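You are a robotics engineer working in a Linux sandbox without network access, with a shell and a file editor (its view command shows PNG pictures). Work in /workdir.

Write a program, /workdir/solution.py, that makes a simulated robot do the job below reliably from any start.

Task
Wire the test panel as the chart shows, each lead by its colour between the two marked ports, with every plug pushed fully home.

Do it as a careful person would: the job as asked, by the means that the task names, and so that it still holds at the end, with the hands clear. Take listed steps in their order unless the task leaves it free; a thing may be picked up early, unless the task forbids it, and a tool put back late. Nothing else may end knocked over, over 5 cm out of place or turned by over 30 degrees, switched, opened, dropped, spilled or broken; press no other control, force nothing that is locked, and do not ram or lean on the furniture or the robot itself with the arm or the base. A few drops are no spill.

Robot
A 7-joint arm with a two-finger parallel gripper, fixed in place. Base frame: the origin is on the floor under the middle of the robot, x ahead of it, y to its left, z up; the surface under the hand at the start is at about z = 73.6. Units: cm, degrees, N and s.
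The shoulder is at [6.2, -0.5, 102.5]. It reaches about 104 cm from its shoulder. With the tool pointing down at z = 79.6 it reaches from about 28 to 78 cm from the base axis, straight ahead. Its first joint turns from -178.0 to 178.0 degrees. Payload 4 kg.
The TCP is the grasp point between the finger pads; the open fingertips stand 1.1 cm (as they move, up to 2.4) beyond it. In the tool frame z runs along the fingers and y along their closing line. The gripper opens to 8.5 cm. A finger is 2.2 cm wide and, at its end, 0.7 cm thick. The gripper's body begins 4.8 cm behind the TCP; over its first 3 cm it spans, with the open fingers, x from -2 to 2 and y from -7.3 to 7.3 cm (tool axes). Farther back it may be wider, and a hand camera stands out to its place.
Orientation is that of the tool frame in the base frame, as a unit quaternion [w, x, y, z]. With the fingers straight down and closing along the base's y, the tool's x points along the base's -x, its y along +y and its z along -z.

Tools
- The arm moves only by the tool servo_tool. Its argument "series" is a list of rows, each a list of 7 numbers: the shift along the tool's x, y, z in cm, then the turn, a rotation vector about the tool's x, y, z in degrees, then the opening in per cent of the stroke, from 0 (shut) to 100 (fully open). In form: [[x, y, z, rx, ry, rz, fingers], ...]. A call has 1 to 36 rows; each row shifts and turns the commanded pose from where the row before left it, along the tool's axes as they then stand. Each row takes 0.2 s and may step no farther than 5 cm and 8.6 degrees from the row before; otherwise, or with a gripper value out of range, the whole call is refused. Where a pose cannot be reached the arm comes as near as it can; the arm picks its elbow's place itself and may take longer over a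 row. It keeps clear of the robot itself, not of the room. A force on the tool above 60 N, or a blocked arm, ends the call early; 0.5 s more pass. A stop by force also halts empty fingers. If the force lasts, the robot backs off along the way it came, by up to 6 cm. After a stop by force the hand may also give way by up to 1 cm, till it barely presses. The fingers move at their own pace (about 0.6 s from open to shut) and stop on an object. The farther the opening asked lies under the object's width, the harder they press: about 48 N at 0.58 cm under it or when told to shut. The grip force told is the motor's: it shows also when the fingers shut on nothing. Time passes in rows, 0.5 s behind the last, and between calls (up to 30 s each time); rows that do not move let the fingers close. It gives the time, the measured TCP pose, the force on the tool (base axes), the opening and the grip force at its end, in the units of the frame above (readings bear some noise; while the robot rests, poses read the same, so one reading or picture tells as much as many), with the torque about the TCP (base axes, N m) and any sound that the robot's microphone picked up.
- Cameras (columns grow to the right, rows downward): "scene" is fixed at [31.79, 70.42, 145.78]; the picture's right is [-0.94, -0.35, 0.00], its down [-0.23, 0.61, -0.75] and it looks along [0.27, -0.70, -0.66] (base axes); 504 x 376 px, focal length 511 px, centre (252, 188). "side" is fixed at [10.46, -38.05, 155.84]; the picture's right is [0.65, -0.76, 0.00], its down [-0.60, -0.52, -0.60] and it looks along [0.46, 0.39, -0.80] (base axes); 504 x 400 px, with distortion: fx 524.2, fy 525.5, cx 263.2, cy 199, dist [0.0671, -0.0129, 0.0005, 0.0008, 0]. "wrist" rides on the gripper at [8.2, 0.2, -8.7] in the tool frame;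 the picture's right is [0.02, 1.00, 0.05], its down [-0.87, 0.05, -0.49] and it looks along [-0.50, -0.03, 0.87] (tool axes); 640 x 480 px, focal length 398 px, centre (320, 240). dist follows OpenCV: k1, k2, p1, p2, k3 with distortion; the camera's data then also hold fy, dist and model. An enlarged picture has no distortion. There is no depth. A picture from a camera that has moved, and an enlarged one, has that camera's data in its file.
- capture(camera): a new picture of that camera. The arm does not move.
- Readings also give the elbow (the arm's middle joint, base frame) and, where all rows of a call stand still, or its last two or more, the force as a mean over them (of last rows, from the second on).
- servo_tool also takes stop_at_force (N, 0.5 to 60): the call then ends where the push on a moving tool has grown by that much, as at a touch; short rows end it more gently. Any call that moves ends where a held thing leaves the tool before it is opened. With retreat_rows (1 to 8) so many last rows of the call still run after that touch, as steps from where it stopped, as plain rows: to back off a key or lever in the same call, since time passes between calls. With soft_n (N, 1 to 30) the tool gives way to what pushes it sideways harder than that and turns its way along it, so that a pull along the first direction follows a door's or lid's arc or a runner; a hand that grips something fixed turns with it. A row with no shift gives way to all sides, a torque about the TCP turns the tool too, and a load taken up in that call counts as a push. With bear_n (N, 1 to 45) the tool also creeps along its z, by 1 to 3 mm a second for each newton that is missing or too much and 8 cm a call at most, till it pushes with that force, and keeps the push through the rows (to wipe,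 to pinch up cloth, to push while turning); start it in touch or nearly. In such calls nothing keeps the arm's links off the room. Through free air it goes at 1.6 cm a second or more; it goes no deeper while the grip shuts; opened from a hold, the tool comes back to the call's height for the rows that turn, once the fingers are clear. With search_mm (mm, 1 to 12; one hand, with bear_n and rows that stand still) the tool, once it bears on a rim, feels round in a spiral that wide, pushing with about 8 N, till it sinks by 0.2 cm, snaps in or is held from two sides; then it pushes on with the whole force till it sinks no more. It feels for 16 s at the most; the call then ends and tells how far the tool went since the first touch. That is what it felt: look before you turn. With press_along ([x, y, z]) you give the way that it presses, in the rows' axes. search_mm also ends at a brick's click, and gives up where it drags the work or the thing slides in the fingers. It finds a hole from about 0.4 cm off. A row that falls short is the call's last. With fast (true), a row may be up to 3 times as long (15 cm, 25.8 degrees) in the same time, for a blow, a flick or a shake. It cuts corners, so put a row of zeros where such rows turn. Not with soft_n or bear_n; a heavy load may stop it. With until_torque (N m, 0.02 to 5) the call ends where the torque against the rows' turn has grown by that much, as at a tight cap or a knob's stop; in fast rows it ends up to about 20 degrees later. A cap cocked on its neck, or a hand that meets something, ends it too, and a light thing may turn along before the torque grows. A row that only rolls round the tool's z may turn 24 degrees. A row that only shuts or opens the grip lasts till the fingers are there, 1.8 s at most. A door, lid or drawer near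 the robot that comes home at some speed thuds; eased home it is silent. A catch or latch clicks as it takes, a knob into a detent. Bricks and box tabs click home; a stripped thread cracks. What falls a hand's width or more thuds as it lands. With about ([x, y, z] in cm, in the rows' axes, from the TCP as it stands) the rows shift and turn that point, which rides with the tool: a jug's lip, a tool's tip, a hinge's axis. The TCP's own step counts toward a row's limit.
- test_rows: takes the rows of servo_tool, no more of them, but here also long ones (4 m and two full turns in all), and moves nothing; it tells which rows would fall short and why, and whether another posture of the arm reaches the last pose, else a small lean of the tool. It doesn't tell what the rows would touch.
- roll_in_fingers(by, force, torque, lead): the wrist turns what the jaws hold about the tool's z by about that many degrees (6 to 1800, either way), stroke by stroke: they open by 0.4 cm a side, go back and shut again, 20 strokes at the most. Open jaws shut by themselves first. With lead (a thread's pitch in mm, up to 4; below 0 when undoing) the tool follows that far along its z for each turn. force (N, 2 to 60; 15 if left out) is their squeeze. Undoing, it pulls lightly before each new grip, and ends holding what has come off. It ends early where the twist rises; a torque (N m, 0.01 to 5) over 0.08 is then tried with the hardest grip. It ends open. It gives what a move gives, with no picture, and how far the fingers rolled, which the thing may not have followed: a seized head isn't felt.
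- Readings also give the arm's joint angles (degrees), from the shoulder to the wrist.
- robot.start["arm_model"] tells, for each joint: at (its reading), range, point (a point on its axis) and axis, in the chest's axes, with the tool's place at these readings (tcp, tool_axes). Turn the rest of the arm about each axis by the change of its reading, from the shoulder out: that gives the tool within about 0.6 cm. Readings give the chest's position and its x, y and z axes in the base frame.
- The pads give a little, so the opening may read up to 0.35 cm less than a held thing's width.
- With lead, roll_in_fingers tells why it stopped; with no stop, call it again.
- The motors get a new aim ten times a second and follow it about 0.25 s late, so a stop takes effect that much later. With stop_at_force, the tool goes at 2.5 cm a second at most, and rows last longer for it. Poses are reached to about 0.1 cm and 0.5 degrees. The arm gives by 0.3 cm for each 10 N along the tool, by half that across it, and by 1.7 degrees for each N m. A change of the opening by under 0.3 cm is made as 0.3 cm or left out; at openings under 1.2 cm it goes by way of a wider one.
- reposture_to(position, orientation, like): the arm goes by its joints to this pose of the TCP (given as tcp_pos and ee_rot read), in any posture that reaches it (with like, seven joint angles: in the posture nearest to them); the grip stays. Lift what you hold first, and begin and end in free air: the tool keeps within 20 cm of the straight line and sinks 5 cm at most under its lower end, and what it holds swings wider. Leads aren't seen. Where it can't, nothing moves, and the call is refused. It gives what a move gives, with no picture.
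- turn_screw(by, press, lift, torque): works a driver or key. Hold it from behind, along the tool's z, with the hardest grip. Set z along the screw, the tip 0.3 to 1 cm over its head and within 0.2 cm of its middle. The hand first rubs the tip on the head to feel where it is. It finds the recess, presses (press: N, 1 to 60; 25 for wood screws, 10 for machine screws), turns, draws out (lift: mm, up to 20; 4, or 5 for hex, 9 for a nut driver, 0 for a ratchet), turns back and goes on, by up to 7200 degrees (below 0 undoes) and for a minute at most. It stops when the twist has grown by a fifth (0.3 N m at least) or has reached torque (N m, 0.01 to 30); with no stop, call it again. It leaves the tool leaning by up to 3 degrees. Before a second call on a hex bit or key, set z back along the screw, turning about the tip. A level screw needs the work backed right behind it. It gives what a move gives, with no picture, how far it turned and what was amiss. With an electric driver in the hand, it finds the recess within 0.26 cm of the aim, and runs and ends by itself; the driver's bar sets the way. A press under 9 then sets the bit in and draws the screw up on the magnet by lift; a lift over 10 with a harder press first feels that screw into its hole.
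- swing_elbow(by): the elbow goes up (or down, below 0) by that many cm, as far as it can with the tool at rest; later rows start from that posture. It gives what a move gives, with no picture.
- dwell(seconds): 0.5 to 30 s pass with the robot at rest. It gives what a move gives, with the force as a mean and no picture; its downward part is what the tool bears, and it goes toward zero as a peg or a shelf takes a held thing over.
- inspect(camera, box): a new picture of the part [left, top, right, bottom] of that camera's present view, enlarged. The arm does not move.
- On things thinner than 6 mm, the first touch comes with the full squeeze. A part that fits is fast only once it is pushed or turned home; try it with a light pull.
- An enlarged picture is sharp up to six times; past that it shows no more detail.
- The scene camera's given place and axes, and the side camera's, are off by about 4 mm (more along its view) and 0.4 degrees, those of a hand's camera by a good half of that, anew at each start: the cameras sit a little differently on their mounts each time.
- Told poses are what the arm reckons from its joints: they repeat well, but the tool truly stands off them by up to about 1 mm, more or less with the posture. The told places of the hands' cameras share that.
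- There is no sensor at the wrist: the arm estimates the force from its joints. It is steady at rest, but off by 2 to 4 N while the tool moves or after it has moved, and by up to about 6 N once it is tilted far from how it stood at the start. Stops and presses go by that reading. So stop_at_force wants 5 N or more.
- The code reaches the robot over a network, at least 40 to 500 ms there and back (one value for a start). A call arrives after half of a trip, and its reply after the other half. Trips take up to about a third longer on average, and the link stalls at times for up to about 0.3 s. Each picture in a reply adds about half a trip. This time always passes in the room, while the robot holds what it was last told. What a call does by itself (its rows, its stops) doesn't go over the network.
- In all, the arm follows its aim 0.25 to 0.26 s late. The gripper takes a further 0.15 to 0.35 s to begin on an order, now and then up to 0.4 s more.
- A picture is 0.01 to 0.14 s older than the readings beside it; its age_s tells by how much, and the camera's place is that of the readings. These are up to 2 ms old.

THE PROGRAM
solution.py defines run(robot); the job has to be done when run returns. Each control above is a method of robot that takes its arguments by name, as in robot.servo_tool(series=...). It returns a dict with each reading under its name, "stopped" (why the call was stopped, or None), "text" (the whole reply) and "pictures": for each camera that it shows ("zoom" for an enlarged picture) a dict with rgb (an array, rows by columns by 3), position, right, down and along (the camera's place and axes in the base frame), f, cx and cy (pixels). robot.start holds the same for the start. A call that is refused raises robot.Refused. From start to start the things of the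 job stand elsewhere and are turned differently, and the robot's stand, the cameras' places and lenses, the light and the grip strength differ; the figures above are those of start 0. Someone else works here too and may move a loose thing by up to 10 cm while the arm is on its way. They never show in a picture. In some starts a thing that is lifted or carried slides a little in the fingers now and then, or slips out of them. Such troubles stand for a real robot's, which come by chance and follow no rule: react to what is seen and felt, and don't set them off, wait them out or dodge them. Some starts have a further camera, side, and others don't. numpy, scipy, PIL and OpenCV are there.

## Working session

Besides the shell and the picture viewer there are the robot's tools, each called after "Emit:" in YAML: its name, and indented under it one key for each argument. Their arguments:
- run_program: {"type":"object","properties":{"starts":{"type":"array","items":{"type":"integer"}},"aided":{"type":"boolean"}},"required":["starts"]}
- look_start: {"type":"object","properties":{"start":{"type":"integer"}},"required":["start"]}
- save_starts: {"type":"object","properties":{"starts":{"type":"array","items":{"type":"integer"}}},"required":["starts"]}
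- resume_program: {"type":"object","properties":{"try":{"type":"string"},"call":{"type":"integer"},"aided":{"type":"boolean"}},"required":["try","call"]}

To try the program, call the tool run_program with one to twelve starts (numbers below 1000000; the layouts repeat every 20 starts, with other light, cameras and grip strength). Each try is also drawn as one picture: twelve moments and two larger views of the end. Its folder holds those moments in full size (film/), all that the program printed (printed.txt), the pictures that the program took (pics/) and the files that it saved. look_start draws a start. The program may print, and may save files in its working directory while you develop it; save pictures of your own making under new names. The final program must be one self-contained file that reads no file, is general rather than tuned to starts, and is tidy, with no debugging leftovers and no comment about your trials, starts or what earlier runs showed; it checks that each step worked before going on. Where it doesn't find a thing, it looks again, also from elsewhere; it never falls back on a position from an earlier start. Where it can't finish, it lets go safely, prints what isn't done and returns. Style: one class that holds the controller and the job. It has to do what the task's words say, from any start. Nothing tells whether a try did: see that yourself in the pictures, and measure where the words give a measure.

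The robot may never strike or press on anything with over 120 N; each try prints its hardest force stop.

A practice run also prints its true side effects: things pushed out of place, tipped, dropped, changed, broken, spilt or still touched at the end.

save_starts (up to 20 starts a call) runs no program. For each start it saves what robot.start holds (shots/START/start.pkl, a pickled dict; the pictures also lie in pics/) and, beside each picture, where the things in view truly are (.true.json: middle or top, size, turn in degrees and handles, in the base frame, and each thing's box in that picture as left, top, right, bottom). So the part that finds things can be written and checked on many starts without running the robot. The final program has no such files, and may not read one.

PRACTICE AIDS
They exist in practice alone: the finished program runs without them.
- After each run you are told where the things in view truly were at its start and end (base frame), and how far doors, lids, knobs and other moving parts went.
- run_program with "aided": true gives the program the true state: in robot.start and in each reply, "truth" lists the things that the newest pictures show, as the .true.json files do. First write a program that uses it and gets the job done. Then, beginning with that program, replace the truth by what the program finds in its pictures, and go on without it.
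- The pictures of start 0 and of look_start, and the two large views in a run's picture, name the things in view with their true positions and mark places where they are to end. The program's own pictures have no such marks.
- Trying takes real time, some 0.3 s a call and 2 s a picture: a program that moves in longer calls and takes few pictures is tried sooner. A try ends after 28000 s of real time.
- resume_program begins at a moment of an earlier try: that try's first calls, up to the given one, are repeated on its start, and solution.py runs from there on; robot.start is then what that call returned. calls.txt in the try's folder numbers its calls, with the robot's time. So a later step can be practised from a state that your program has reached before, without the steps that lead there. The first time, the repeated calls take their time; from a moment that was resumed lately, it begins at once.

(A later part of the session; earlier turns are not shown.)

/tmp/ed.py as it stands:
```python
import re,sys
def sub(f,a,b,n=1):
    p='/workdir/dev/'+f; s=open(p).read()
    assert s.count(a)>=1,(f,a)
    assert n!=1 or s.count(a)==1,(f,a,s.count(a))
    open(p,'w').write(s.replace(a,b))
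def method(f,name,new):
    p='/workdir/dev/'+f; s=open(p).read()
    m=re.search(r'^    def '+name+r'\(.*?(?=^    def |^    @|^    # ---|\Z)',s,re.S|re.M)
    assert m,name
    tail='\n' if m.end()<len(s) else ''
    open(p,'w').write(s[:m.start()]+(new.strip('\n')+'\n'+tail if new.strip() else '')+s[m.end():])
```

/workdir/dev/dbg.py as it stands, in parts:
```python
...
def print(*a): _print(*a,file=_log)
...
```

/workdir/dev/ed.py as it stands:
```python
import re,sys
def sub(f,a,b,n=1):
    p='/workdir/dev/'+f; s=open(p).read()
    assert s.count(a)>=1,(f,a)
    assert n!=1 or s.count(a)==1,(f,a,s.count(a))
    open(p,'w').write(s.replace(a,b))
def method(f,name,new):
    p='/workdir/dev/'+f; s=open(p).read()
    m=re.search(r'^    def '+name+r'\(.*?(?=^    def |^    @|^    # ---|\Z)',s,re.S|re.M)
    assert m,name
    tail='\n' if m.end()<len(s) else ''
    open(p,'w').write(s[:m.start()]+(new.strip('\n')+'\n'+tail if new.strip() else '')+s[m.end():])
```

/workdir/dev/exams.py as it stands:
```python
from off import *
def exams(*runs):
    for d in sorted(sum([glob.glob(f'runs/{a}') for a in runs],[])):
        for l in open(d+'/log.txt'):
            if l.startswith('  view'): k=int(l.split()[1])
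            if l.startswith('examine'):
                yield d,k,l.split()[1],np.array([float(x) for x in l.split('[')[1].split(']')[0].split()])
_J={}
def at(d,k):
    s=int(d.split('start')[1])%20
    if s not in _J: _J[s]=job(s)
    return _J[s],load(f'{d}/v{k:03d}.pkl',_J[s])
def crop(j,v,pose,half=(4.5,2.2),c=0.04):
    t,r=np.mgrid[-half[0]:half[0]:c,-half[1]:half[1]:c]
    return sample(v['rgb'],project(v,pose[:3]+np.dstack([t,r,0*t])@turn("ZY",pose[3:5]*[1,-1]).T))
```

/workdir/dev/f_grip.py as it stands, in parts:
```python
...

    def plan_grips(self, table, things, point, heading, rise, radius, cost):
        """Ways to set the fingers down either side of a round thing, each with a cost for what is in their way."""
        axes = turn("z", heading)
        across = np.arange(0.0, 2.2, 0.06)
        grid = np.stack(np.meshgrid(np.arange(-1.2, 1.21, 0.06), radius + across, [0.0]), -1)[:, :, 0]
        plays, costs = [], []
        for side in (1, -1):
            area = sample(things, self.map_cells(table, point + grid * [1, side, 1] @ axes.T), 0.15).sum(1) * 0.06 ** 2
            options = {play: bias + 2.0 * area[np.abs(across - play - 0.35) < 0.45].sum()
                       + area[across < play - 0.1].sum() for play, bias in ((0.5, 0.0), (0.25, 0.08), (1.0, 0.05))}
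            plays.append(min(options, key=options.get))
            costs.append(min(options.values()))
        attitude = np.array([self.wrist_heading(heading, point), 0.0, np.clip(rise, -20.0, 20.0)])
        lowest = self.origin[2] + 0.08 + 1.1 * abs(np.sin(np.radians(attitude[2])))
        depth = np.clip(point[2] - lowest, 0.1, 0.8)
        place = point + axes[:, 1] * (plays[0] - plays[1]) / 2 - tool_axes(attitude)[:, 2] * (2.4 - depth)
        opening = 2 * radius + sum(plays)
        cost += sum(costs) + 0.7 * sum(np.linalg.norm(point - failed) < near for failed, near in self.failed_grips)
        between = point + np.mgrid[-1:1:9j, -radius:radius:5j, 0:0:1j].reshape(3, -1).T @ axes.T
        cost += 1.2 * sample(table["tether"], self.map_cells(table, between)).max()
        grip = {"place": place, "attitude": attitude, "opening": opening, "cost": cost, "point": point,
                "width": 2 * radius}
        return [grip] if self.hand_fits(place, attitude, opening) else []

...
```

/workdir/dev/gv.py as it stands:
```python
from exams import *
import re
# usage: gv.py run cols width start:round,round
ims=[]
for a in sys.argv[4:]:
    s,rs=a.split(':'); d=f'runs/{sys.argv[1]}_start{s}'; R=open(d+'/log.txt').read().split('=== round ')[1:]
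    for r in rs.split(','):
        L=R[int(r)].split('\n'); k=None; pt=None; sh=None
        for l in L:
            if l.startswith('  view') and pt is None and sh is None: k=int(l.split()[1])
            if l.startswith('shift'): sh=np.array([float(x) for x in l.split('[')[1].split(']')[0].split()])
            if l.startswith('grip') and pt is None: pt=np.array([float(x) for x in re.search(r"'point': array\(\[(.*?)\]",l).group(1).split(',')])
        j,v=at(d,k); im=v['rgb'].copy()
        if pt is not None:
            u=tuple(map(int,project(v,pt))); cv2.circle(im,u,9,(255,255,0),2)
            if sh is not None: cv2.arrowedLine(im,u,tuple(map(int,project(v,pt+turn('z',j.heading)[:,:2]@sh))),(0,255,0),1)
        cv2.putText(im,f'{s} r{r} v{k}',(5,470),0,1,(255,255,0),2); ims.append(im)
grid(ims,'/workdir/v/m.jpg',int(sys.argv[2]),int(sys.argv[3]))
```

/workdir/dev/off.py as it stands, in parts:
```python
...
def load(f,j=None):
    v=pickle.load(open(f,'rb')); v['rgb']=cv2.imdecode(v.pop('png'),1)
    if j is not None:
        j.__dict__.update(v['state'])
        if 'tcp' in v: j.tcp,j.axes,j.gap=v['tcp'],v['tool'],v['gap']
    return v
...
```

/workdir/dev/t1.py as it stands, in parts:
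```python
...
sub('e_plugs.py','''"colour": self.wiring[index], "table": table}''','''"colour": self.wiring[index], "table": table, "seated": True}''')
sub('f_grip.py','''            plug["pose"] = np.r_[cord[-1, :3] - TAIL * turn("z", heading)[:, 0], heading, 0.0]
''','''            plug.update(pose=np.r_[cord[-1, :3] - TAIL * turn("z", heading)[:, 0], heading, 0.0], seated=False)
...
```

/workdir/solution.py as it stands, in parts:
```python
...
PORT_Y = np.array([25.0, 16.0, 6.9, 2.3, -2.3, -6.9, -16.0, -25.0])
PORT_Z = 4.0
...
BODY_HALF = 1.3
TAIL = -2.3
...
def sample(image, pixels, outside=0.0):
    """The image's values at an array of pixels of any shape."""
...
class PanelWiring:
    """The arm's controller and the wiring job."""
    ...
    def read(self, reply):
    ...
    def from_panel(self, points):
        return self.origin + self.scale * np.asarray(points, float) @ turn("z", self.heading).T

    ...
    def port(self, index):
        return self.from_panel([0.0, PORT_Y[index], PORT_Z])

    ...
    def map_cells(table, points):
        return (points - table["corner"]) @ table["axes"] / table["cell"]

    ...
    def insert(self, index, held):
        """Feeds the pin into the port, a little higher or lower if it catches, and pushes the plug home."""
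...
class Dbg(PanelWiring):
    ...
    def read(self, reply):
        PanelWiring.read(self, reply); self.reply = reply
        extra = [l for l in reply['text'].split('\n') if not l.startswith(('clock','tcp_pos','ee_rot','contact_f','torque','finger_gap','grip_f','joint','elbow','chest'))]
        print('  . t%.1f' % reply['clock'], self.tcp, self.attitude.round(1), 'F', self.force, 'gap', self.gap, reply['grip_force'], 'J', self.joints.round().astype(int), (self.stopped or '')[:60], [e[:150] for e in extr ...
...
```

View /workdir/runs/033_start199/film.png

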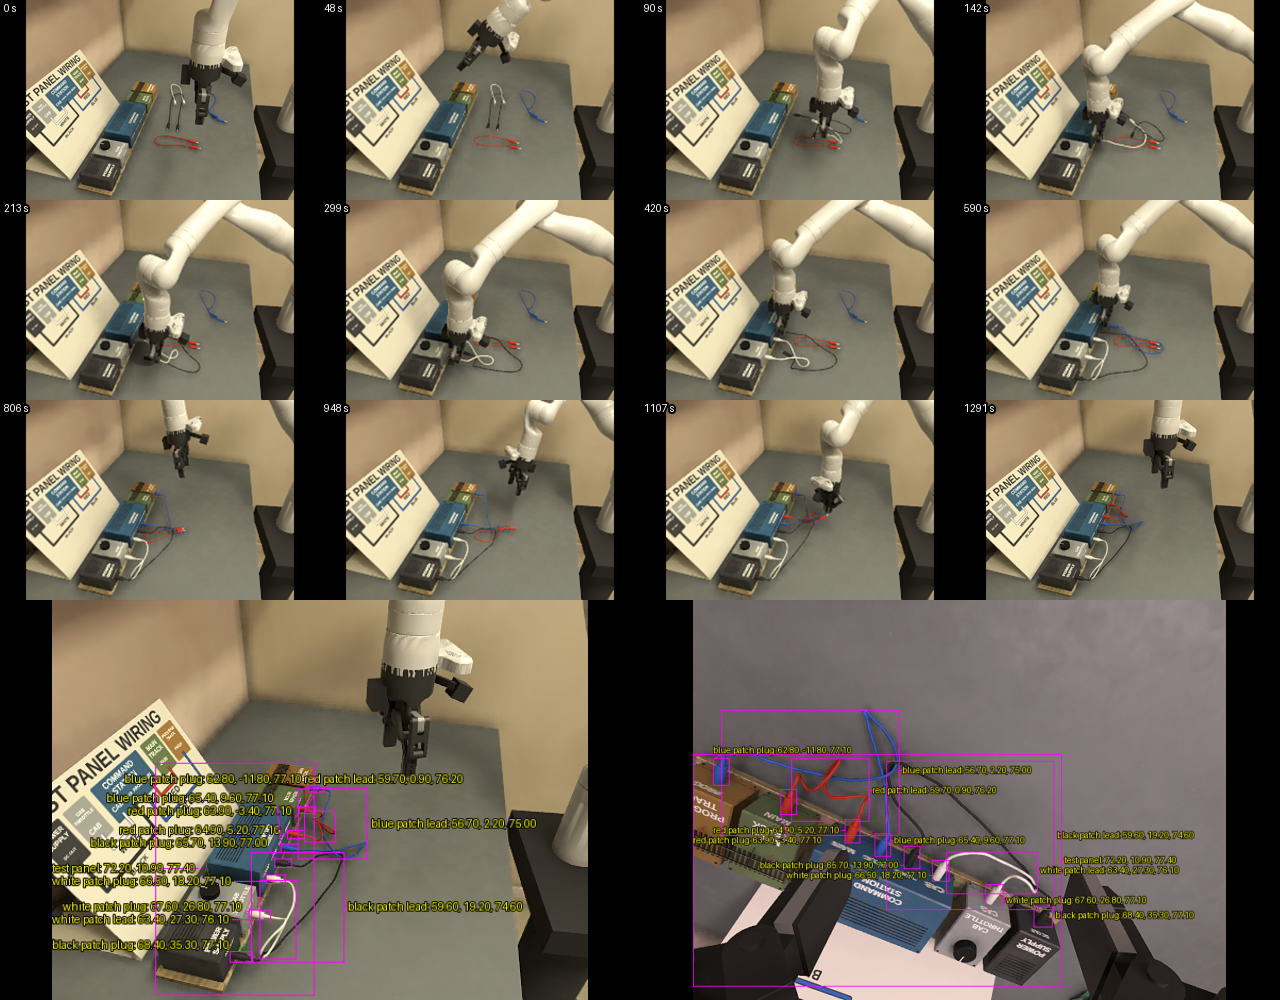

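```bash
cd /workdir && cat rd; ./rd 033_start199 10 | cut -c1-220; ./rd 033_start199 11 | cut -c1-220; grep -n "efforts\|^scan" runs/033_start199/log.txt | sed -n 11,16p | cut -c1-400
```

```text
#!/bin/sh
awk "/=== round $2 /,/=== round $(($2+1)) /" runs/$1/log.txt | sed 's/  */ /g; s/\[ /[/g' | grep -v '^efforts\|^scan' | cut -c1-${4:-200} | sed -n "${3:-1,200}p"
=== round 10 [0, 1, 2, 3, 4, 7] call 300
 . t806.2 [50.66 4.84 100.68] [-7. 0. -12.7] F [-2.2 2.3 1.5] gap 8.51 0.1 J [-20 38 -46 73 -160 -91 -31] 
 view 64 call 302
 . t813.1 [51.12 -3.47 86.72] [197.9 -0.1 -11.8] F [0.6 1.4 1.5] gap 8.51 0.0 J [-54 63 -88 110 -108 -70 142] 
 view 65 call 304
 . t815.0 [48.09 6.05 86.81] [197.8 0.2 -11.6] F [1.1 0.7 0.5] gap 8.51 0.0 J [-42 58 -87 116 -108 -67 125] 
 view 66 call 306
examine red [50.748 7.483 73.91 197.401 0.175] 0.9979111121320147 height 0.0033378287151730746 None
POSTURE
 . t824.2 [47.62 5.98 103.3 ] [7. 0. -0.1] F [-0.8 0.7 -0.9] gap 8.51 0.0 J [-26 23 -49 88 -162 -77 -18] 
 . t825.9 [48.63 17.06 92.34] [-6.7 -0.2 -11.9] F [-1.3 1.2 2. ] gap 8.51 0.1 J [-4 41 -41 82 -161 -76 -44] 
 view 67 call 309
shift [-5. 11.] 11 
 . t829.6 [61.16 10.58 82.74] [25.1 0.1 0.1] F [-0.9 2.1 2.5] gap 1.41 0.0 J [-11 54 -43 78 -142 -63 -12] 
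 . t832.4 [61.29 10.65 79.35] [25.5 -0.1 0.4] F [-1.8 1.5 4.7] gap 1.41 0.0 J [-10 56 -41 79 -140 -59 -14] stopped in row 2: the force on the tool changed by as much a 
grip {'cost': 1.2518109428801338, 'place': array([61.174, 10.624, 75.769]), 'attitude': array([25.401, 0. , 0. ]), 'opening': 1.35, 'point': array([61.228, 10.511, 73.489]), 'width': 0.6} short 3.5809
 . t834.0 [61.23 10.79 79.34] [25.5 -0. 0.1] F [-2.5 2. 4.7] gap 1.76 0.1 J [-10 57 -41 79 -140 -59 -13] 
 . t835.6 [61.17 10.59 82.21] [25.5 0.1 0. ] F [0.9 0.5 -0.5] gap 1.8 0.1 J [-11 54 -43 78 -142 -62 -12] 
 . t838.2 [61.17 10.57 86.77] [25.5 0.1 0. ] F [-1.9 0.9 -0.3] gap 1.8 0.1 J [-11 51 -44 75 -144 -68 -10] 
 . t840.4 [61.18 10.67 86.78] [25.5 0.1 0. ] F [-0.9 1.4 0. ] gap 8.51 0.0 J [-11 51 -44 75 -144 -68 -10] 
=== round 11 [0, 1, 2, 3, 4, 7] call 315
=== round 11 [0, 1, 2, 3, 4, 7] call 315
 . t843.2 [50.68 4.82 100.5 ] [-7.2 0. -12.9] F [-1.4 2.9 -0.8] gap 8.51 0.3 J [-19 37 -43 73 -162 -90 -30] 
 view 68 call 317
 . t850.2 [51.18 -3.51 86.83] [197.6 -0.3 -11.8] F [-2.3 0.6 -1.6] gap 8.51 0.1 J [-54 60 -86 110 -110 -67 143] 
 view 69 call 319
 . t852.7 [48.15 6.01 86.73] [197.4 0.2 -12.2] F [0.6 -1.6 -0.5] gap 8.51 0.3 J [-42 56 -84 117 -109 -64 125] 
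 view 70 call 321
examine red [50.734 7.489 73.926 197.805 1.032] 1.0 height 0.01966969032335264 None
 . t859.8 [48.63 17.08 92.49] [-7.1 -0. -11.8] F [-1.4 2.4 0.7] gap 8.51 0.0 J [-4 40 -40 82 -162 -75 -44] 
 view 71 call 323
shift [-4. 9.] 15 
 . t863.5 [63.05 15.82 82.7 ] [-24.1 0. -0.4] F [-0.7 1.9 2.5] gap 1.56 0.0 J [1 54 -29 70 -154 -63 -56] 
 . t866.2 [63.01 15.86 79.33] [-24.1 0.2 -0. ] F [-1.3 1.6 3.9] gap 1.56 0.4 J [2 56 -29 72 -152 -59 -58] stopped in row 2: the force on the tool changed by as much a 
grip {'cost': 1.53, 'place': array([63.059, 15.798, 75.769]), 'attitude': array([-24.195, 0. , 0. ]), 'opening': 1.6, 'point': array([63.059, 15.798, 73.489]), 'width': 0.6} short 3.5609632993291456
 . t867.6 [63. 15.82 79.3 ] [-24.1 0.3 -0.1] F [-1.8 3. 2.2] gap 1.96 0.0 J [1 56 -29 72 -152 -59 -58] 
 . t869.0 [63.06 15.76 82.11] [-24.1 0.3 -0.1] F [-1.3 0.2 -0.8] gap 1.96 0.1 J [1 54 -30 71 -153 -62 -57] 
 . t871.9 [61.15 15.26 86.88] [-24.1 0.3 -0.1] F [-0.5 1.6 0.5] gap 1.96 0.1 J [0 48 -31 73 -155 -65 -57] 
 . t874.1 [61.11 15.26 86.86] [-24.1 0.2 -0. ] F [-1.9 1.5 0.7] gap 8.51 0.0 J [0 48 -31 73 -155 -65 -57] 
=== round 12 [0, 1, 2, 3, 4, 7] call 329
246:scan [('black', array([-5.9, 10.1]), 335, 1.0)]
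247:efforts [1.35]
294:scan [('red', array([-22.8,   0.1]), 170, 1.0), ('red', array([-23.2,   2.4]), 170, 1.0), ('blue', array([-33.5, -16.8]), 165, 0.97), ('blue', array([-30.4, -19.2]), 138, 0.96)]
295:efforts [1.6, 1.7, 0.82, 1.0]
341:scan [('blue', array([-3.3,  3.4]), 35, 0.87)]
342:efforts [1.95]
```

```bash
cd /workdir && ./py dev/gv.py 033 4 400 199:6,7,8,10,11,12,15,16
```

```text
(no output)
```

View /workdir/v/m.jpg

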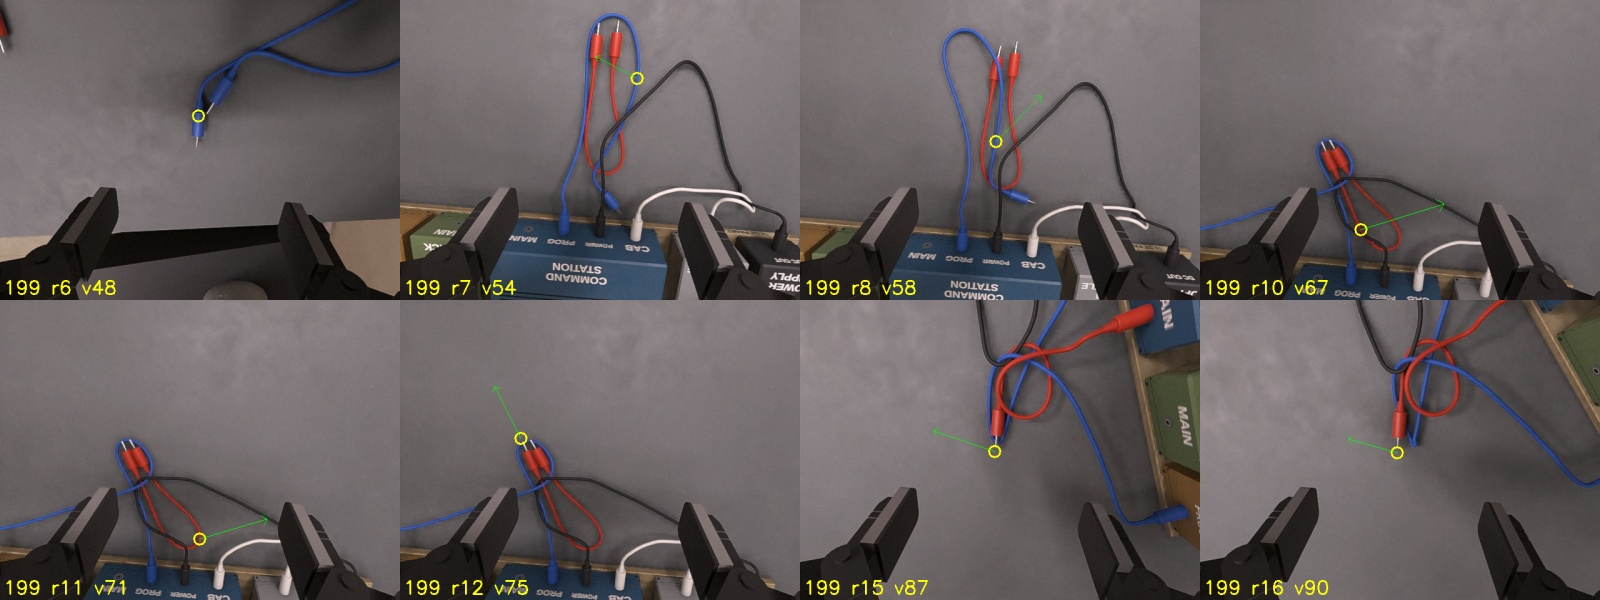

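```bash
cd /workdir && cat dev/exams.py && cat > /tmp/s.py <<'EOF'
import re,glob,numpy as np,ast
from scipy.spatial.transform import Rotation
def turn(a,d): return Rotation.from_euler(a,d,degrees=True).as_matrix()
def tool_axes(att):
    h,r,p=att; return turn("ZXY",[h,r,-p])@np.diag([-1.,1,-1])
PY=np.array([25.0, 16.0, 6.9, 2.3, -2.3, -6.9, -16.0, -25.0])
n=0
for f in sorted(glob.glob('/workdir/runs/0[23]*/log.txt')):
    if int(f.split('/')[3][:3])<27: continue
    plugged=[];o=None
    for l in open(f):
        if l.startswith('survey'):
            v=[float(x) for x in re.findall(r'-?\d+\.?\d*(?:e-?\d+)?',l)]
            o=np.array(v[2:5]);h=v[5];s=v[6]
        if l.startswith('=== round'):
            r=l.split()[2]; plugged=ast.literal_eval(l[l.index('['):l.index(']')+1])
        if l.startswith('grip') and o is not None:
            g=eval(l[5:l.index(' short')],{'array':np.array}); short=float(l.split()[-1]); n+=1
            if not plugged: 
                if short>1: print(f,r,'short',short,'noplug')
                continue
            P=o+s*np.array([(x,PY[i],4.0) for i in plugged for x in (-1,-2,-3,-4,-5)])@turn('z',h).T
            L=np.abs((P-g['place'])@tool_axes(g['attitude']))
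            d=np.maximum(L[:,0]-1.1,L[:,1]-g['opening']/2-1.5).min()
            if d<1.2 or short>1: print(f.split('/')[3],r,'cost %.2f short %.2f d %.2f'%(g['cost'],short,d))
print(n)
EOF
./py /tmp/s.py
```

```text
from off import *
def exams(*runs):
    for d in sorted(sum([glob.glob(f'runs/{a}') for a in runs],[])):
        for l in open(d+'/log.txt'):
            if l.startswith('  view'): k=int(l.split()[1])
            if l.startswith('examine'):
                yield d,k,l.split()[1],np.array([float(x) for x in l.split('[')[1].split(']')[0].split()])
_J={}
def at(d,k):
    s=int(d.split('start')[1])%20
    if s not in _J: _J[s]=job(s)
    return _J[s],load(f'{d}/v{k:03d}.pkl',_J[s])
def crop(j,v,pose,half=(4.5,2.2),c=0.04):
    t,r=np.mgrid[-half[0]:half[0]:c,-half[1]:half[1]:c]
    return sample(v['rgb'],project(v,pose[:3]+np.dstack([t,r,0*t])@turn("ZY",pose[3:5]*[1,-1]).T))
027_start100 7 cost 0.00 short -0.05 d 1.17
029_start128 8 cost 0.00 short -0.00 d 0.26
029_start139 13 cost 0.48 short 0.31 d 0.41
031_start141 10 cost 0.00 short 0.09 d -0.17
031_start143 9 cost 0.08 short -0.02 d 0.82
031_start144 8 cost 0.00 short -0.00 d 0.86
031_start145 9 cost 0.40 short 0.01 d -0.01
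031_start147 8 cost 0.00 short -0.05 d 0.03
032_start157 4 cost 0.93 short 4.00 d -0.99
032_start157 12 cost 0.28 short 0.02 d -1.06
032_start157 14 cost 1.27 short 0.05 d -0.81
032_start168 8 cost 0.00 short 0.01 d -0.28
032_start179 9 cost 0.08 short 0.00 d -0.52
032_start179 10 cost 0.28 short 3.24 d -1.03
032_start179 11 cost 0.29 short 4.00 d -1.00
032_start179 12 cost 0.00 short -0.01 d 0.36
032_start179 16 cost 0.00 short -0.06 d -0.88
032_start199 15 cost 0.90 short 0.00 d 0.40
032_start199 23 cost 0.00 short 0.02 d -0.83
033_start199 10 cost 1.25 short 3.58 d -0.95
033_start199 11 cost 1.53 short 3.56 d -0.61
734
```

```bash
cd /workdir && sed -i 's/(-1,-2,-3,-4,-5)/(-1,-2,-3,-3.6)/' /tmp/s.py && ./py /tmp/s.py
```

```text
027_start100 7 cost 0.00 short -0.05 d 1.17
031_start141 10 cost 0.00 short 0.09 d 1.17
031_start145 9 cost 0.40 short 0.01 d 1.20
032_start157 4 cost 0.93 short 4.00 d -0.84
032_start157 12 cost 0.28 short 0.02 d 0.14
032_start157 14 cost 1.27 short 0.05 d -0.10
032_start168 8 cost 0.00 short 0.01 d 1.15
032_start179 9 cost 0.08 short 0.00 d 0.79
032_start179 10 cost 0.28 short 3.24 d 0.19
032_start179 11 cost 0.29 short 4.00 d -0.65
032_start179 12 cost 0.00 short -0.01 d 0.36
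032_start179 16 cost 0.00 short -0.06 d -0.88
032_start199 23 cost 0.00 short 0.02 d -0.83
033_start199 10 cost 1.25 short 3.58 d 0.17
033_start199 11 cost 1.53 short 3.56 d -0.06
734
```

```bash
cd /workdir && cat > /tmp/e.py <<'EOF'
from ed import *
sub('f_grip.py', '''    def plan_grips(self, table''', '''    def meets_seated_plug(self, place, attitude, opening):
        """Whether the fingers would come down on a plug that sits in a port."""
        spots = [(x, PORT_Y[index], PORT_Z) for index in self.plugged for x in np.linspace(TAIL - BODY_HALF, -1.0, 4)]
        local = (self.from_panel(np.reshape(spots, (-1, 3))) - place) @ tool_axes(attitude)
        return (np.abs(local[:, :2]) < [1.35, opening / 2 + 1.75]).all(1).any()

    def plan_grips(self, table''')
sub('f_grip.py', '''        cost += 1.2 * sample(table["tether"], self.map_cells(table, between)).max()
''', '''        cost += 1.2 * sample(table["tether"], self.map_cells(table, between)).max()
        cost += 0.8 * self.meets_seated_plug(place, attitude, opening)
''')
EOF
./py /tmp/e.py; ./mkfinal; awk 'length>120' solution.py; wc -l solution.py; grep -n "print\|DBG" solution.py; python3 -m pyflakes solution.py 2>&1 | head; python3 - <<'EOF'
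import re,ast
s=open('/workdir/solution.py').read()
t=ast.parse(s)
names=[n.name for n in ast.walk(t) if isinstance(n,ast.FunctionDef)]+re.findall(r'^([A-Z_]+) =',s,re.M)+re.findall(r'self\.(\w+) =',s)
for n in set(names):
    if len(re.findall(r'\b'+n+r'\b',s))<2: print('unused',n)
for f in ast.walk(t):
    if isinstance(f,ast.FunctionDef):
        st={n.id for n in ast.walk(f) if isinstance(n,ast.Name) and isinstance(n.ctx,ast.Store)}|{a.arg for a in f.args.args}
        ld={n.id for n in ast.walk(f) if isinstance(n,ast.Name) and isinstance(n.ctx,ast.Load)}
        if st-ld-{'_','self'}: print(f.name, st-ld-{'_','self'})
EOF
grep -n "#" solution.py | grep -v "# ----" | cut -c1-170
```

```text
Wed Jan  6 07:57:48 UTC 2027
1332 solution.py
1317:                print("Not done: the test panel was not found.")
1319:                print("Not done: the chart could not be read.")
1324:            print(f"Stopped, as the robot refused a move: {refusal}")
1328:                print(f"Not done: no {colour} plug is fully home in port {index + 1} from the left.")
python3.13: No module named pyflakes
unused __init__
12:TABLE_Z = 73.8  # only for the first looks; the survey of the panel measures it
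14:# The panel at scale 1, in cm. Its frame: x into the front face, y to the left, z up from the table.
22:# A plug at scale 1, along its axis from the middle of its body towards the pin.
32:# The arm, in cm.
40:TUG = 10.0  # N: a cord that pulls harder than this is caught
41:HOME_GAP = 0.04  # cm: a plug that stands out farther is not home
147:        self.plugged = {}  # how far the plug stands out, for each port that has one
150:        self.snags = {colour: [] for colour in COLOURS}  # where a lead would not follow a pull
170:        rows = np.diff(np.cumsum(rows, axis=0).round(2), axis=0, prepend=0.0)  # the robot takes steps of 0.01
515:        # The hand camera sees the chart upside down.
669:        if colour == "black":  # its gloss leaves a light stripe along the body
704:        for snag in self.snags[plug["colour"]]:  # what would not follow a pull is likely to come from the port
961:        if np.linalg.norm(grip["point"] - place) > 3.0:  # a cord can only pull
1093:        trail = 13.0 if len(self.open_ports(self.wiring[index])) == 2 else 5.0  # keeps a loose end off the panel
1112:        if not marks:  # the port may be hidden: then its last measured place has to do
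```

```bash
cd /workdir && cat > /tmp/t.py <<'EOF'
import sys,pickle,numpy as np
sys.path.insert(0,'/workdir')
import solution as S
class R: start=pickle.load(open('/workdir/shots/0/start.pkl','rb'))
j=S.PanelWiring(R)
print(j.meets_seated_plug(j.from_panel([-3,25,2.4]),(j.heading,0,0),2.0))
j.plugged={0:0}
print(j.meets_seated_plug(j.from_panel([-3,25,2.4]),(j.heading,0,0),2.0), j.meets_seated_plug(j.from_panel([-8,25,2.4]),(j.heading,0,0),2.0))
EOF
./py /tmp/t.py
```

```text
False
True False
```

Emit:
run_program:
  starts: [300,301,302,304,305,307,309,311,312,313,316,318]

```text
start 300: the program ran to its end; ended at 735 s after 316 calls; force stops 0; side effects: none; picture: runs/034_start300/film.png
truly, at the start (base frame, cm): black patch lead middle [57.7, -7.3, 74.1]; black patch plug middle [51.9, 4.7, 74.3], turned 5.0 degrees; black patch plug middle [58.7, 4.8, 74.3], turned -20.0 degrees; white patch lead middle [54.5, -16.1, 74.0]; white patch plug middle [52.8, -6.1, 74.3], turned -165.0 degrees; white patch plug middle [61.5, -8.9, 74.3], turned 147.0 degrees; red patch lead middle [55.5, 14.8, 74.2]; red patch plug middle [46.6, 20.1, 74.3], turned -133.0 degrees; red patch plug middle [49.5, 20.9, 74.3], turned -121.0 degrees; blue patch lead middle [38.2, -9.6, 73.9]; blue patch plug middle [36.1, 6.1, 74.3], turned 171.0 degrees; blue patch plug middle [45.9, 1.9, 74.3], turned 174.0 degrees
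truly, at the end (base frame, cm): black patch lead middle [59.2, 26.7, 75.1]; black patch plug middle [67.5, 14.4, 77.8], turned -94.0 degrees; black patch plug middle [69.9, 38.0, 77.8], turned 76.0 degrees; white patch lead middle [63.2, 27.8, 75.8]; white patch plug middle [68.2, 19.1, 77.8], turned 83.0 degrees; white patch plug middle [69.2, 28.6, 77.8], turned 84.0 degrees; red patch lead middle [58.8, 1.1, 76.0]; red patch plug middle [65.8, -4.7, 77.8], turned -96.0 degrees; red patch plug middle [66.7, 4.8, 77.8], turned 84.0 degrees; blue patch lead middle [56.6, -5.8, 76.3]; blue patch plug middle [64.8, -14.1, 77.8], turned 88.0 degrees; blue patch plug middle [67.2, 9.5, 77.8], turned 84.0 degrees; test panel middle [74.7, 11.2, 78.1], turned -96.0 degrees

start 301: the program ran to its end; ended at 852 s after 340 calls; force stops 0; side effects: none; picture: runs/034_start301/film.png
truly, at the start (base frame, cm): black patch lead middle [50.5, 14.7, 75.3]; black patch plug middle [45.4, 27.3, 75.5], turned -167.0 degrees; black patch plug middle [49.7, 28.4, 75.7], turned -159.0 degrees; white patch lead middle [61.8, 6.9, 75.2]; white patch plug middle [55.4, 14.0, 75.5], turned -150.0 degrees; white patch plug middle [59.0, 15.9, 75.6], turned -157.0 degrees; red patch lead middle [48.0, 26.2, 75.2]; red patch plug middle [41.0, 28.1, 75.5], turned -130.0 degrees; red patch plug middle [39.7, 31.3, 75.5], turned 50.0 degrees; blue patch lead middle [41.2, 1.3, 75.2]; blue patch plug middle [31.9, 9.7, 75.5], turned -152.0 degrees; blue patch plug middle [32.0, 13.1, 75.5], turned -136.0 degrees; test panel middle [64.9, 39.9, 79.0], turned -79.0 degrees
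truly, at the end (base frame, cm): black patch lead middle [45.7, 50.3, 76.6]; black patch plug middle [57.8, 40.7, 78.7], turned 99.0 degrees; black patch plug middle [53.6, 62.1, 78.7], turned 102.0 degrees; white patch lead middle [48.7, 49.2, 76.7]; white patch plug middle [57.2, 45.1, 78.7], turned 101.0 degrees; white patch plug middle [55.5, 53.6, 78.7], turned 101.0 degrees; red patch lead middle [54.4, 25.5, 76.9]; red patch plug middle [59.8, 32.1, 78.7], turned 95.0 degrees; red patch plug middle [61.5, 23.5, 78.7], turned 101.0 degrees; blue patch lead middle [53.9, 22.0, 76.2]; blue patch plug middle [58.9, 36.4, 78.7], turned 101.0 degrees; blue patch plug middle [63.2, 15.0, 78.7], turned 101.0 degrees; test panel middle [65.0, 39.9, 79.0], turned -79.0 degrees

start 302: the program ran to its end; ended at 600 s after 263 calls; force stops 0; side effects: none; picture: runs/034_start302/film.png
truly, at the start (base frame, cm): black patch lead middle [47.6, -2.5, 73.8]; black patch plug middle [46.2, 7.8, 74.2], turned 164.0 degrees; black patch plug middle [56.5, 11.2, 74.1], turned 146.0 degrees; white patch lead middle [58.2, -8.1, 73.9]; white patch plug middle [59.0, 2.2, 74.1], turned 174.0 degrees; white patch plug middle [64.2, -0.8, 74.1], turned 149.0 degrees; red patch lead middle [60.3, 20.2, 74.0]; red patch plug middle [50.4, 16.5, 74.1], turned -80.0 degrees; red patch plug middle [51.4, 21.6, 74.1], turned -85.0 degrees; blue patch lead middle [34.8, -10.8, 73.9]; blue patch plug middle [33.7, -5.6, 74.1], turned -98.0 degrees; blue patch plug middle [35.0, 4.5, 74.2], turned -16.0 degrees
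truly, at the end (base frame, cm): black patch lead middle [61.9, 33.7, 74.9]; black patch plug middle [69.4, 19.8, 77.7], turned 76.0 degrees; black patch plug middle [74.0, 43.3, 77.7], turned 79.0 degrees; white patch lead middle [63.6, 31.0, 75.8]; white patch plug middle [70.6, 24.5, 77.7], turned 78.0 degrees; white patch plug middle [72.4, 33.9, 77.7], turned 79.0 degrees; red patch lead middle [61.7, 4.7, 75.4]; red patch plug middle [67.7, 10.3, 77.7], turned 79.0 degrees; red patch plug middle [65.9, 0.8, 77.7], turned 79.0 degrees; blue patch lead middle [61.9, -1.4, 75.3]; blue patch plug middle [64.0, -8.4, 77.7], turned -103.0 degrees; blue patch plug middle [68.7, 15.0, 77.7], turned -87.0 degrees; test panel middle [76.3, 16.0, 78.0], turned -101.0 degrees

start 304: the program ran to its end; ended at 905 s after 317 calls; force stops 0; side effects: none; picture: runs/034_start304/film.png
truly, at the start (base frame, cm): black patch lead middle [43.2, -1.9, 73.7]; black patch plug middle [44.2, 11.9, 73.9], turned 166.0 degrees; black patch plug middle [48.1, 10.9, 73.9], turned 166.0 degrees; white patch lead middle [65.8, 4.2, 73.7]; white patch plug middle [59.9, 11.7, 73.9], turned -165.0 degrees; white patch plug middle [67.4, 14.7, 74.1], turned 174.0 degrees; red patch lead middle [56.1, 21.6, 74.0]; red patch plug middle [49.2, 15.8, 73.9], turned -52.0 degrees; red patch plug middle [45.6, 23.0, 74.1], turned -87.0 degrees; blue patch lead middle [50.0, -12.6, 73.7]; blue patch plug middle [42.9, 0.3, 73.9], turned -168.0 degrees; blue patch plug middle [50.4, -0.5, 74.0], turned 157.0 degrees
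truly, at the end (base frame, cm): black patch lead middle [54.5, 35.8, 74.6]; black patch plug middle [65.2, 48.9, 77.2], turned 97.0 degrees; black patch plug middle [67.9, 26.7, 77.2], turned 95.0 degrees; white patch lead middle [59.2, 35.0, 75.5]; white patch plug middle [67.6, 31.2, 77.2], turned 96.0 degrees; white patch plug middle [66.5, 40.1, 77.3], turned 97.0 degrees; red patch lead middle [63.0, 12.2, 76.1]; red patch plug middle [69.2, 17.7, 77.2], turned 97.0 degrees; red patch plug middle [70.3, 8.8, 77.3], turned 97.0 degrees; blue patch lead middle [61.0, 7.4, 76.4]; blue patch plug middle [71.4, 0.0, 77.3], turned 97.0 degrees; blue patch plug middle [68.7, 22.2, 77.3], turned 94.0 degrees

start 305: the program ran to its end; ended at 928 s after 315 calls; force stops 0; side effects: none; picture: runs/034_start305/film.png
truly, at the start (base frame, cm): black patch lead middle [45.5, -16.3, 73.5]; black patch plug middle [44.4, -4.7, 73.8], turned -169.0 degrees; black patch plug middle [51.5, -1.8, 73.8], turned 166.0 degrees; white patch lead middle [49.8, -21.7, 73.5]; white patch plug middle [51.6, -11.7, 73.8], turned 155.0 degrees; white patch plug middle [54.6, -14.0, 73.8], turned 155.0 degrees; red patch lead middle [53.2, 3.0, 73.6]; red patch plug middle [46.6, 7.7, 73.8], turned -140.0 degrees; red patch plug middle [44.0, 6.7, 73.8], turned -121.0 degrees; blue patch lead middle [34.3, -9.9, 73.5]; blue patch plug middle [32.5, 1.5, 73.8], turned -157.0 degrees; blue patch plug middle [39.1, 4.2, 73.8], turned 127.0 degrees
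truly, at the end (base frame, cm): black patch lead middle [55.4, 25.7, 74.6]; black patch plug middle [69.1, 35.1, 77.3], turned -89.0 degrees; black patch plug middle [65.2, 11.4, 77.3], turned 75.0 degrees; white patch lead middle [59.4, 22.8, 75.4]; white patch plug middle [66.2, 16.2, 77.3], turned 80.0 degrees; white patch plug middle [67.8, 25.7, 77.3], turned 81.0 degrees; red patch lead middle [56.8, -3.1, 76.4]; red patch plug middle [63.8, 1.8, 77.3], turned 80.0 degrees; red patch plug middle [62.2, -7.7, 77.3], turned 81.0 degrees; blue patch lead middle [51.0, -5.2, 74.5]; blue patch plug middle [64.6, 6.6, 77.3], turned 79.0 degrees; blue patch plug middle [60.7, -17.0, 77.3], turned 80.0 degrees; test panel middle [72.2, 7.8, 77.6], turned -99.0 degrees

start 307: the program ran to its end; ended at 845 s after 324 calls; force stops 0; side effects: none; picture: runs/034_start307/film.png
truly, at the start (base frame, cm): black patch lead middle [53.4, -7.6, 73.8]; black patch plug middle [48.4, 7.9, 74.1], turned -165.0 degrees; black patch plug middle [54.9, 3.5, 74.1], turned -157.0 degrees; white patch lead middle [63.6, -11.7, 74.2]; white patch plug middle [64.3, -6.0, 74.1], turned 142.0 degrees; white patch plug middle [68.2, -0.9, 74.1], turned 163.0 degrees; red patch lead middle [52.6, 25.3, 74.2]; red patch plug middle [47.3, 16.9, 74.1], turned -52.0 degrees; red patch plug middle [44.8, 20.2, 74.1], turned -53.0 degrees; blue patch lead middle [46.0, -8.3, 73.8]; blue patch plug middle [39.4, 4.1, 74.1], turned 143.0 degrees; blue patch plug middle [44.6, 3.0, 74.1], turned -124.0 degrees
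truly, at the end (base frame, cm): black patch lead middle [53.8, 32.7, 74.9]; black patch plug middle [64.1, 46.1, 77.7], turned 96.0 degrees; black patch plug middle [67.4, 22.3, 77.7], turned 96.0 degrees; white patch lead middle [58.8, 30.1, 76.2]; white patch plug middle [67.0, 27.2, 77.7], turned 97.0 degrees; white patch plug middle [65.7, 36.7, 77.7], turned 98.0 degrees; red patch lead middle [66.2, 5.6, 76.1]; red patch plug middle [69.0, 12.7, 77.7], turned 98.0 degrees; red patch plug middle [70.3, 3.2, 77.7], turned 98.0 degrees; blue patch lead middle [66.4, 0.0, 74.9]; blue patch plug middle [71.7, -6.3, 77.7], turned 97.0 degrees; blue patch plug middle [68.3, 17.5, 77.7], turned 97.0 degrees

start 309: the program ran to its end; ended at 957 s after 368 calls; force stops 0; side effects: none; picture: runs/034_start309/film.png
truly, at the start (base frame, cm): black patch lead middle [42.6, 1.5, 74.3]; black patch plug middle [43.3, 15.3, 74.6], turned 162.0 degrees; black patch plug middle [46.1, 12.5, 74.6], turned -149.0 degrees; white patch lead middle [63.9, 4.6, 74.4]; white patch plug middle [55.8, 8.7, 74.6], turned 33.0 degrees; white patch plug middle [59.7, 14.3, 74.6], turned -122.0 degrees; red patch lead middle [57.7, 26.5, 75.0]; red patch plug middle [48.4, 22.3, 74.6], turned -104.0 degrees; red patch plug middle [48.9, 30.5, 74.6], turned -84.0 degrees; blue patch lead middle [36.9, -2.5, 74.4]; blue patch plug middle [39.2, 11.0, 74.6], turned 167.0 degrees; blue patch plug middle [43.2, 10.4, 74.6], turned 168.0 degrees
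truly, at the end (base frame, cm): black patch lead middle [56.9, 32.2, 76.1]; black patch plug middle [67.0, 20.9, 78.1], turned 88.0 degrees; black patch plug middle [67.4, 44.2, 78.1], turned 93.0 degrees; white patch lead middle [62.4, 25.1, 77.8]; white patch plug middle [67.3, 25.6, 78.1], turned -84.0 degrees; white patch plug middle [67.5, 34.9, 78.1], turned 87.0 degrees; red patch lead middle [63.1, 11.3, 78.1]; red patch plug middle [67.0, 11.4, 78.1], turned 89.0 degrees; red patch plug middle [66.8, 2.1, 78.1], turned -92.0 degrees; blue patch lead middle [54.6, 4.2, 75.4]; blue patch plug middle [67.1, 16.2, 78.0], turned 87.0 degrees; blue patch plug middle [66.7, -7.1, 78.1], turned 89.0 degrees; test panel middle [74.3, 18.4, 78.4], turned -91.0 degrees

start 311: the program ran to its end; ended at 54 s after 31 calls; force stops 0; side effects: none; picture: runs/034_start311/film.png
truly, at the start (base frame, cm): black patch lead middle [23.7, -44.9, 74.0]; black patch plug middle [36.8, -41.0, 74.3], turned 92.0 degrees; black patch plug middle [37.5, -45.1, 74.3], turned 97.0 degrees; white patch lead middle [24.0, -54.4, 74.1]; white patch plug middle [26.8, -45.1, 74.3], turned 155.0 degrees; white patch plug middle [31.0, -47.7, 74.4], turned 145.0 degrees; red patch lead middle [41.0, -38.2, 74.3]; red patch plug middle [33.2, -33.7, 74.4], turned -101.0 degrees; red patch plug middle [42.9, -27.1, 74.3], turned 179.0 degrees; blue patch lead middle [19.5, -43.3, 74.0]; blue patch plug middle [29.3, -32.2, 74.3], turned 110.0 degrees; blue patch plug middle [31.1, -37.3, 74.3], turned 140.0 degrees
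truly, at the end (base frame, cm): black patch lead middle [23.7, -44.9, 74.0]; black patch plug middle [36.8, -41.0, 74.3], turned 92.0 degrees; black patch plug middle [37.5, -45.1, 74.3], turned 97.0 degrees; white patch lead middle [24.0, -54.4, 74.1]; white patch plug middle [26.8, -45.1, 74.3], turned 155.0 degrees; white patch plug middle [31.0, -47.7, 74.4], turned 145.0 degrees; red patch lead middle [41.0, -38.2, 74.3]; red patch plug middle [33.2, -33.7, 74.4], turned -101.0 degrees; red patch plug middle [42.9, -27.1, 74.3], turned 179.0 degrees; blue patch lead middle [19.5, -43.3, 74.0]; blue patch plug middle [29.3, -32.2, 74.3], turned 110.0 degrees; blue patch plug middle [31.1, -37.3, 74.3], turned 140.0 degrees; test panel middle [50.4, -54.8, 77.9], turned -150.0 degrees
Not done: the chart could not be read.

start 312: the program ran to its end; ended at 1140 s after 517 calls; force stops 0; side effects: none; picture: runs/034_start312/film.png
truly, at the start (base frame, cm): black patch lead middle [49.1, 8.1, 74.7]; black patch plug middle [44.7, 21.3, 75.0], turned -171.0 degrees; black patch plug middle [48.7, 21.9, 75.0], turned -171.0 degrees; white patch lead middle [53.6, 7.8, 75.1]; white patch plug middle [52.1, 18.5, 75.0], turned -175.0 degrees; white patch plug middle [55.2, 15.8, 75.0], turned -165.0 degrees; red patch lead middle [48.0, 31.6, 75.3]; red patch plug middle [39.8, 24.5, 75.1], turned -32.0 degrees; red patch plug middle [43.7, 29.7, 75.0], turned -178.0 degrees; blue patch lead middle [38.0, -6.2, 74.7]; blue patch plug middle [34.2, 9.3, 75.0], turned 160.0 degrees; blue patch plug middle [36.0, 4.1, 75.0], turned -151.0 degrees; test panel middle [67.2, 31.9, 79.0], turned -84.0 degrees; wiring chart middle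 [86.7, 31.8, 88.1], turned -84.0 degrees
truly, at the end (base frame, cm): black patch lead middle [46.2, 44.8, 75.9]; black patch plug middle [56.9, 58.0, 78.7], turned 95.0 degrees; black patch plug middle [59.5, 33.6, 78.6], turned 95.0 degrees; white patch lead middle [50.6, 43.4, 77.0]; white patch plug middle [58.2, 48.3, 78.7], turned -84.0 degrees; white patch plug middle [59.2, 38.6, 78.7], turned 95.0 degrees; red patch lead middle [58.1, 28.1, 77.4]; red patch plug middle [60.6, 22.2, 76.7], turned 151.0 degrees; red patch plug middle [60.8, 23.8, 78.7], turned 84.0 degrees; blue patch lead middle [54.3, 10.7, 76.0]; blue patch plug middle [62.8, 4.3, 78.7], turned 100.0 degrees; blue patch plug middle [60.2, 28.7, 78.7], turned 96.0 degrees; test panel middle [67.4, 32.0, 79.0], turned -84.0 degrees
Not done: no red plug is fully home in port 7 from the left.

start 313: the program ran to its end; ended at 756 s after 311 calls; force stops 0; side effects: none; picture: runs/034_start313/film.png
truly, at the start (base frame, cm): black patch lead middle [42.7, -2.2, 74.4]; black patch plug middle [37.0, 10.3, 74.7], turned -165.0 degrees; black patch plug middle [40.9, 11.3, 74.7], turned -165.0 degrees; white patch lead middle [62.5, -4.4, 74.5]; white patch plug middle [57.3, 0.1, 74.7], turned -168.0 degrees; white patch plug middle [65.0, 8.0, 74.8], turned 166.0 degrees; red patch lead middle [51.5, 25.7, 75.2]; red patch plug middle [45.6, 20.6, 74.7], turned -176.0 degrees; red patch plug middle [43.1, 23.3, 74.7], turned -65.0 degrees; blue patch lead middle [51.7, -7.8, 74.5]; blue patch plug middle [36.3, -2.3, 74.7], turned -117.0 degrees; blue patch plug middle [48.2, 4.1, 74.7], turned -95.0 degrees
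truly, at the end (base frame, cm): black patch lead middle [48.8, 38.4, 75.4]; black patch plug middle [58.7, 51.6, 77.8], turned 92.0 degrees; black patch plug middle [62.8, 30.8, 77.8], turned 97.0 degrees; white patch lead middle [54.9, 35.6, 76.8]; white patch plug middle [62.2, 35.1, 77.8], turned 101.0 degrees; white patch plug middle [60.5, 43.4, 77.8], turned 101.0 degrees; red patch lead middle [58.7, 17.4, 76.4]; red patch plug middle [64.7, 22.4, 77.8], turned 99.0 degrees; red patch plug middle [66.4, 14.1, 77.8], turned 101.0 degrees; blue patch lead middle [59.4, 13.7, 75.4]; blue patch plug middle [68.0, 5.8, 77.8], turned 103.0 degrees; blue patch plug middle [63.8, 26.7, 77.8], turned 101.0 degrees; test panel middle [69.8, 30.0, 78.1], turned -79.0 degrees

start 316: the program ran to its end; ended at 895 s after 349 calls; force stops 0; side effects: none; picture: runs/034_start316/film.png
truly, at the start (base frame, cm): black patch lead middle [52.8, -7.9, 74.1]; black patch plug middle [46.8, 3.7, 74.1], turned -171.0 degrees; black patch plug middle [49.5, 5.6, 74.1], turned 177.0 degrees; white patch lead middle [55.5, -8.0, 74.3]; white patch plug middle [60.2, 1.7, 74.1], turned 143.0 degrees; white patch plug middle [63.9, -4.4, 74.1], turned 143.0 degrees; red patch lead middle [59.8, 8.6, 74.1]; red patch plug middle [50.0, 9.4, 74.1], turned -103.0 degrees; red patch plug middle [51.7, 14.0, 74.1], turned -108.0 degrees; blue patch lead middle [37.5, -12.4, 73.7]; blue patch plug middle [40.6, 3.0, 74.1], turned 165.0 degrees; blue patch plug middle [43.5, -1.9, 74.1], turned 149.0 degrees
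truly, at the end (base frame, cm): black patch lead middle [64.1, 25.1, 75.0]; black patch plug middle [71.4, 10.9, 77.6], turned 76.0 degrees; black patch plug middle [76.6, 34.5, 77.6], turned 78.0 degrees; white patch lead middle [65.8, 22.9, 76.1]; white patch plug middle [72.7, 15.6, 77.6], turned 77.0 degrees; white patch plug middle [74.7, 25.1, 77.6], turned 78.0 degrees; red patch lead middle [60.9, -2.5, 75.7]; red patch plug middle [67.4, -8.3, 77.6], turned 77.0 degrees; red patch plug middle [69.5, 1.2, 77.6], turned 77.0 degrees; blue patch lead middle [58.5, -7.7, 77.1]; blue patch plug middle [65.4, -17.7, 77.7], turned 82.0 degrees; blue patch plug middle [70.5, 6.0, 77.6], turned 77.0 degrees; test panel middle [78.3, 6.8, 78.0], turned -102.0 degrees

start 318: the program ran to its end; ended at 925 s after 343 calls; force stops 0; side effects: none; picture: runs/034_start318/film.png
truly, at the start (base frame, cm): black patch lead middle [49.4, -4.3, 75.2]; black patch plug middle [55.2, 7.0, 75.6], turned 146.0 degrees; black patch plug middle [57.3, 6.9, 75.6], turned 161.0 degrees; white patch lead middle [50.2, 17.1, 75.3]; white patch plug middle [46.1, 23.5, 75.6], turned -21.0 degrees; white patch plug middle [54.3, 27.5, 75.6], turned 143.0 degrees; red patch lead middle [44.4, 31.9, 76.0]; red patch plug middle [37.0, 31.3, 75.6], turned 175.0 degrees; red patch plug middle [35.3, 36.3, 75.6], turned -105.0 degrees; blue patch lead middle [42.0, 9.8, 75.4]; blue patch plug middle [32.5, 22.3, 75.7], turned -154.0 degrees; blue patch plug middle [34.7, 17.5, 75.6], turned -123.0 degrees
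truly, at the end (base frame, cm): black patch lead middle [46.1, 43.5, 76.6]; black patch plug middle [53.2, 55.3, 78.7], turned -74.0 degrees; black patch plug middle [58.8, 34.9, 78.7], turned 103.0 degrees; white patch lead middle [53.8, 44.5, 79.9]; white patch plug middle [55.6, 47.3, 78.7], turned -75.0 degrees; white patch plug middle [57.9, 39.1, 78.7], turned -71.0 degrees; red patch lead middle [55.9, 19.1, 77.1]; red patch plug middle [63.5, 18.5, 78.7], turned 106.0 degrees; red patch plug middle [61.3, 26.6, 78.7], turned 104.0 degrees; blue patch lead middle [55.4, 16.1, 77.3]; blue patch plug middle [60.1, 30.8, 78.7], turned 105.0 degrees; blue patch plug middle [65.7, 10.3, 78.7], turned 106.0 degrees; test panel middle [65.8, 34.6, 79.0], turned -75.0 degrees
```

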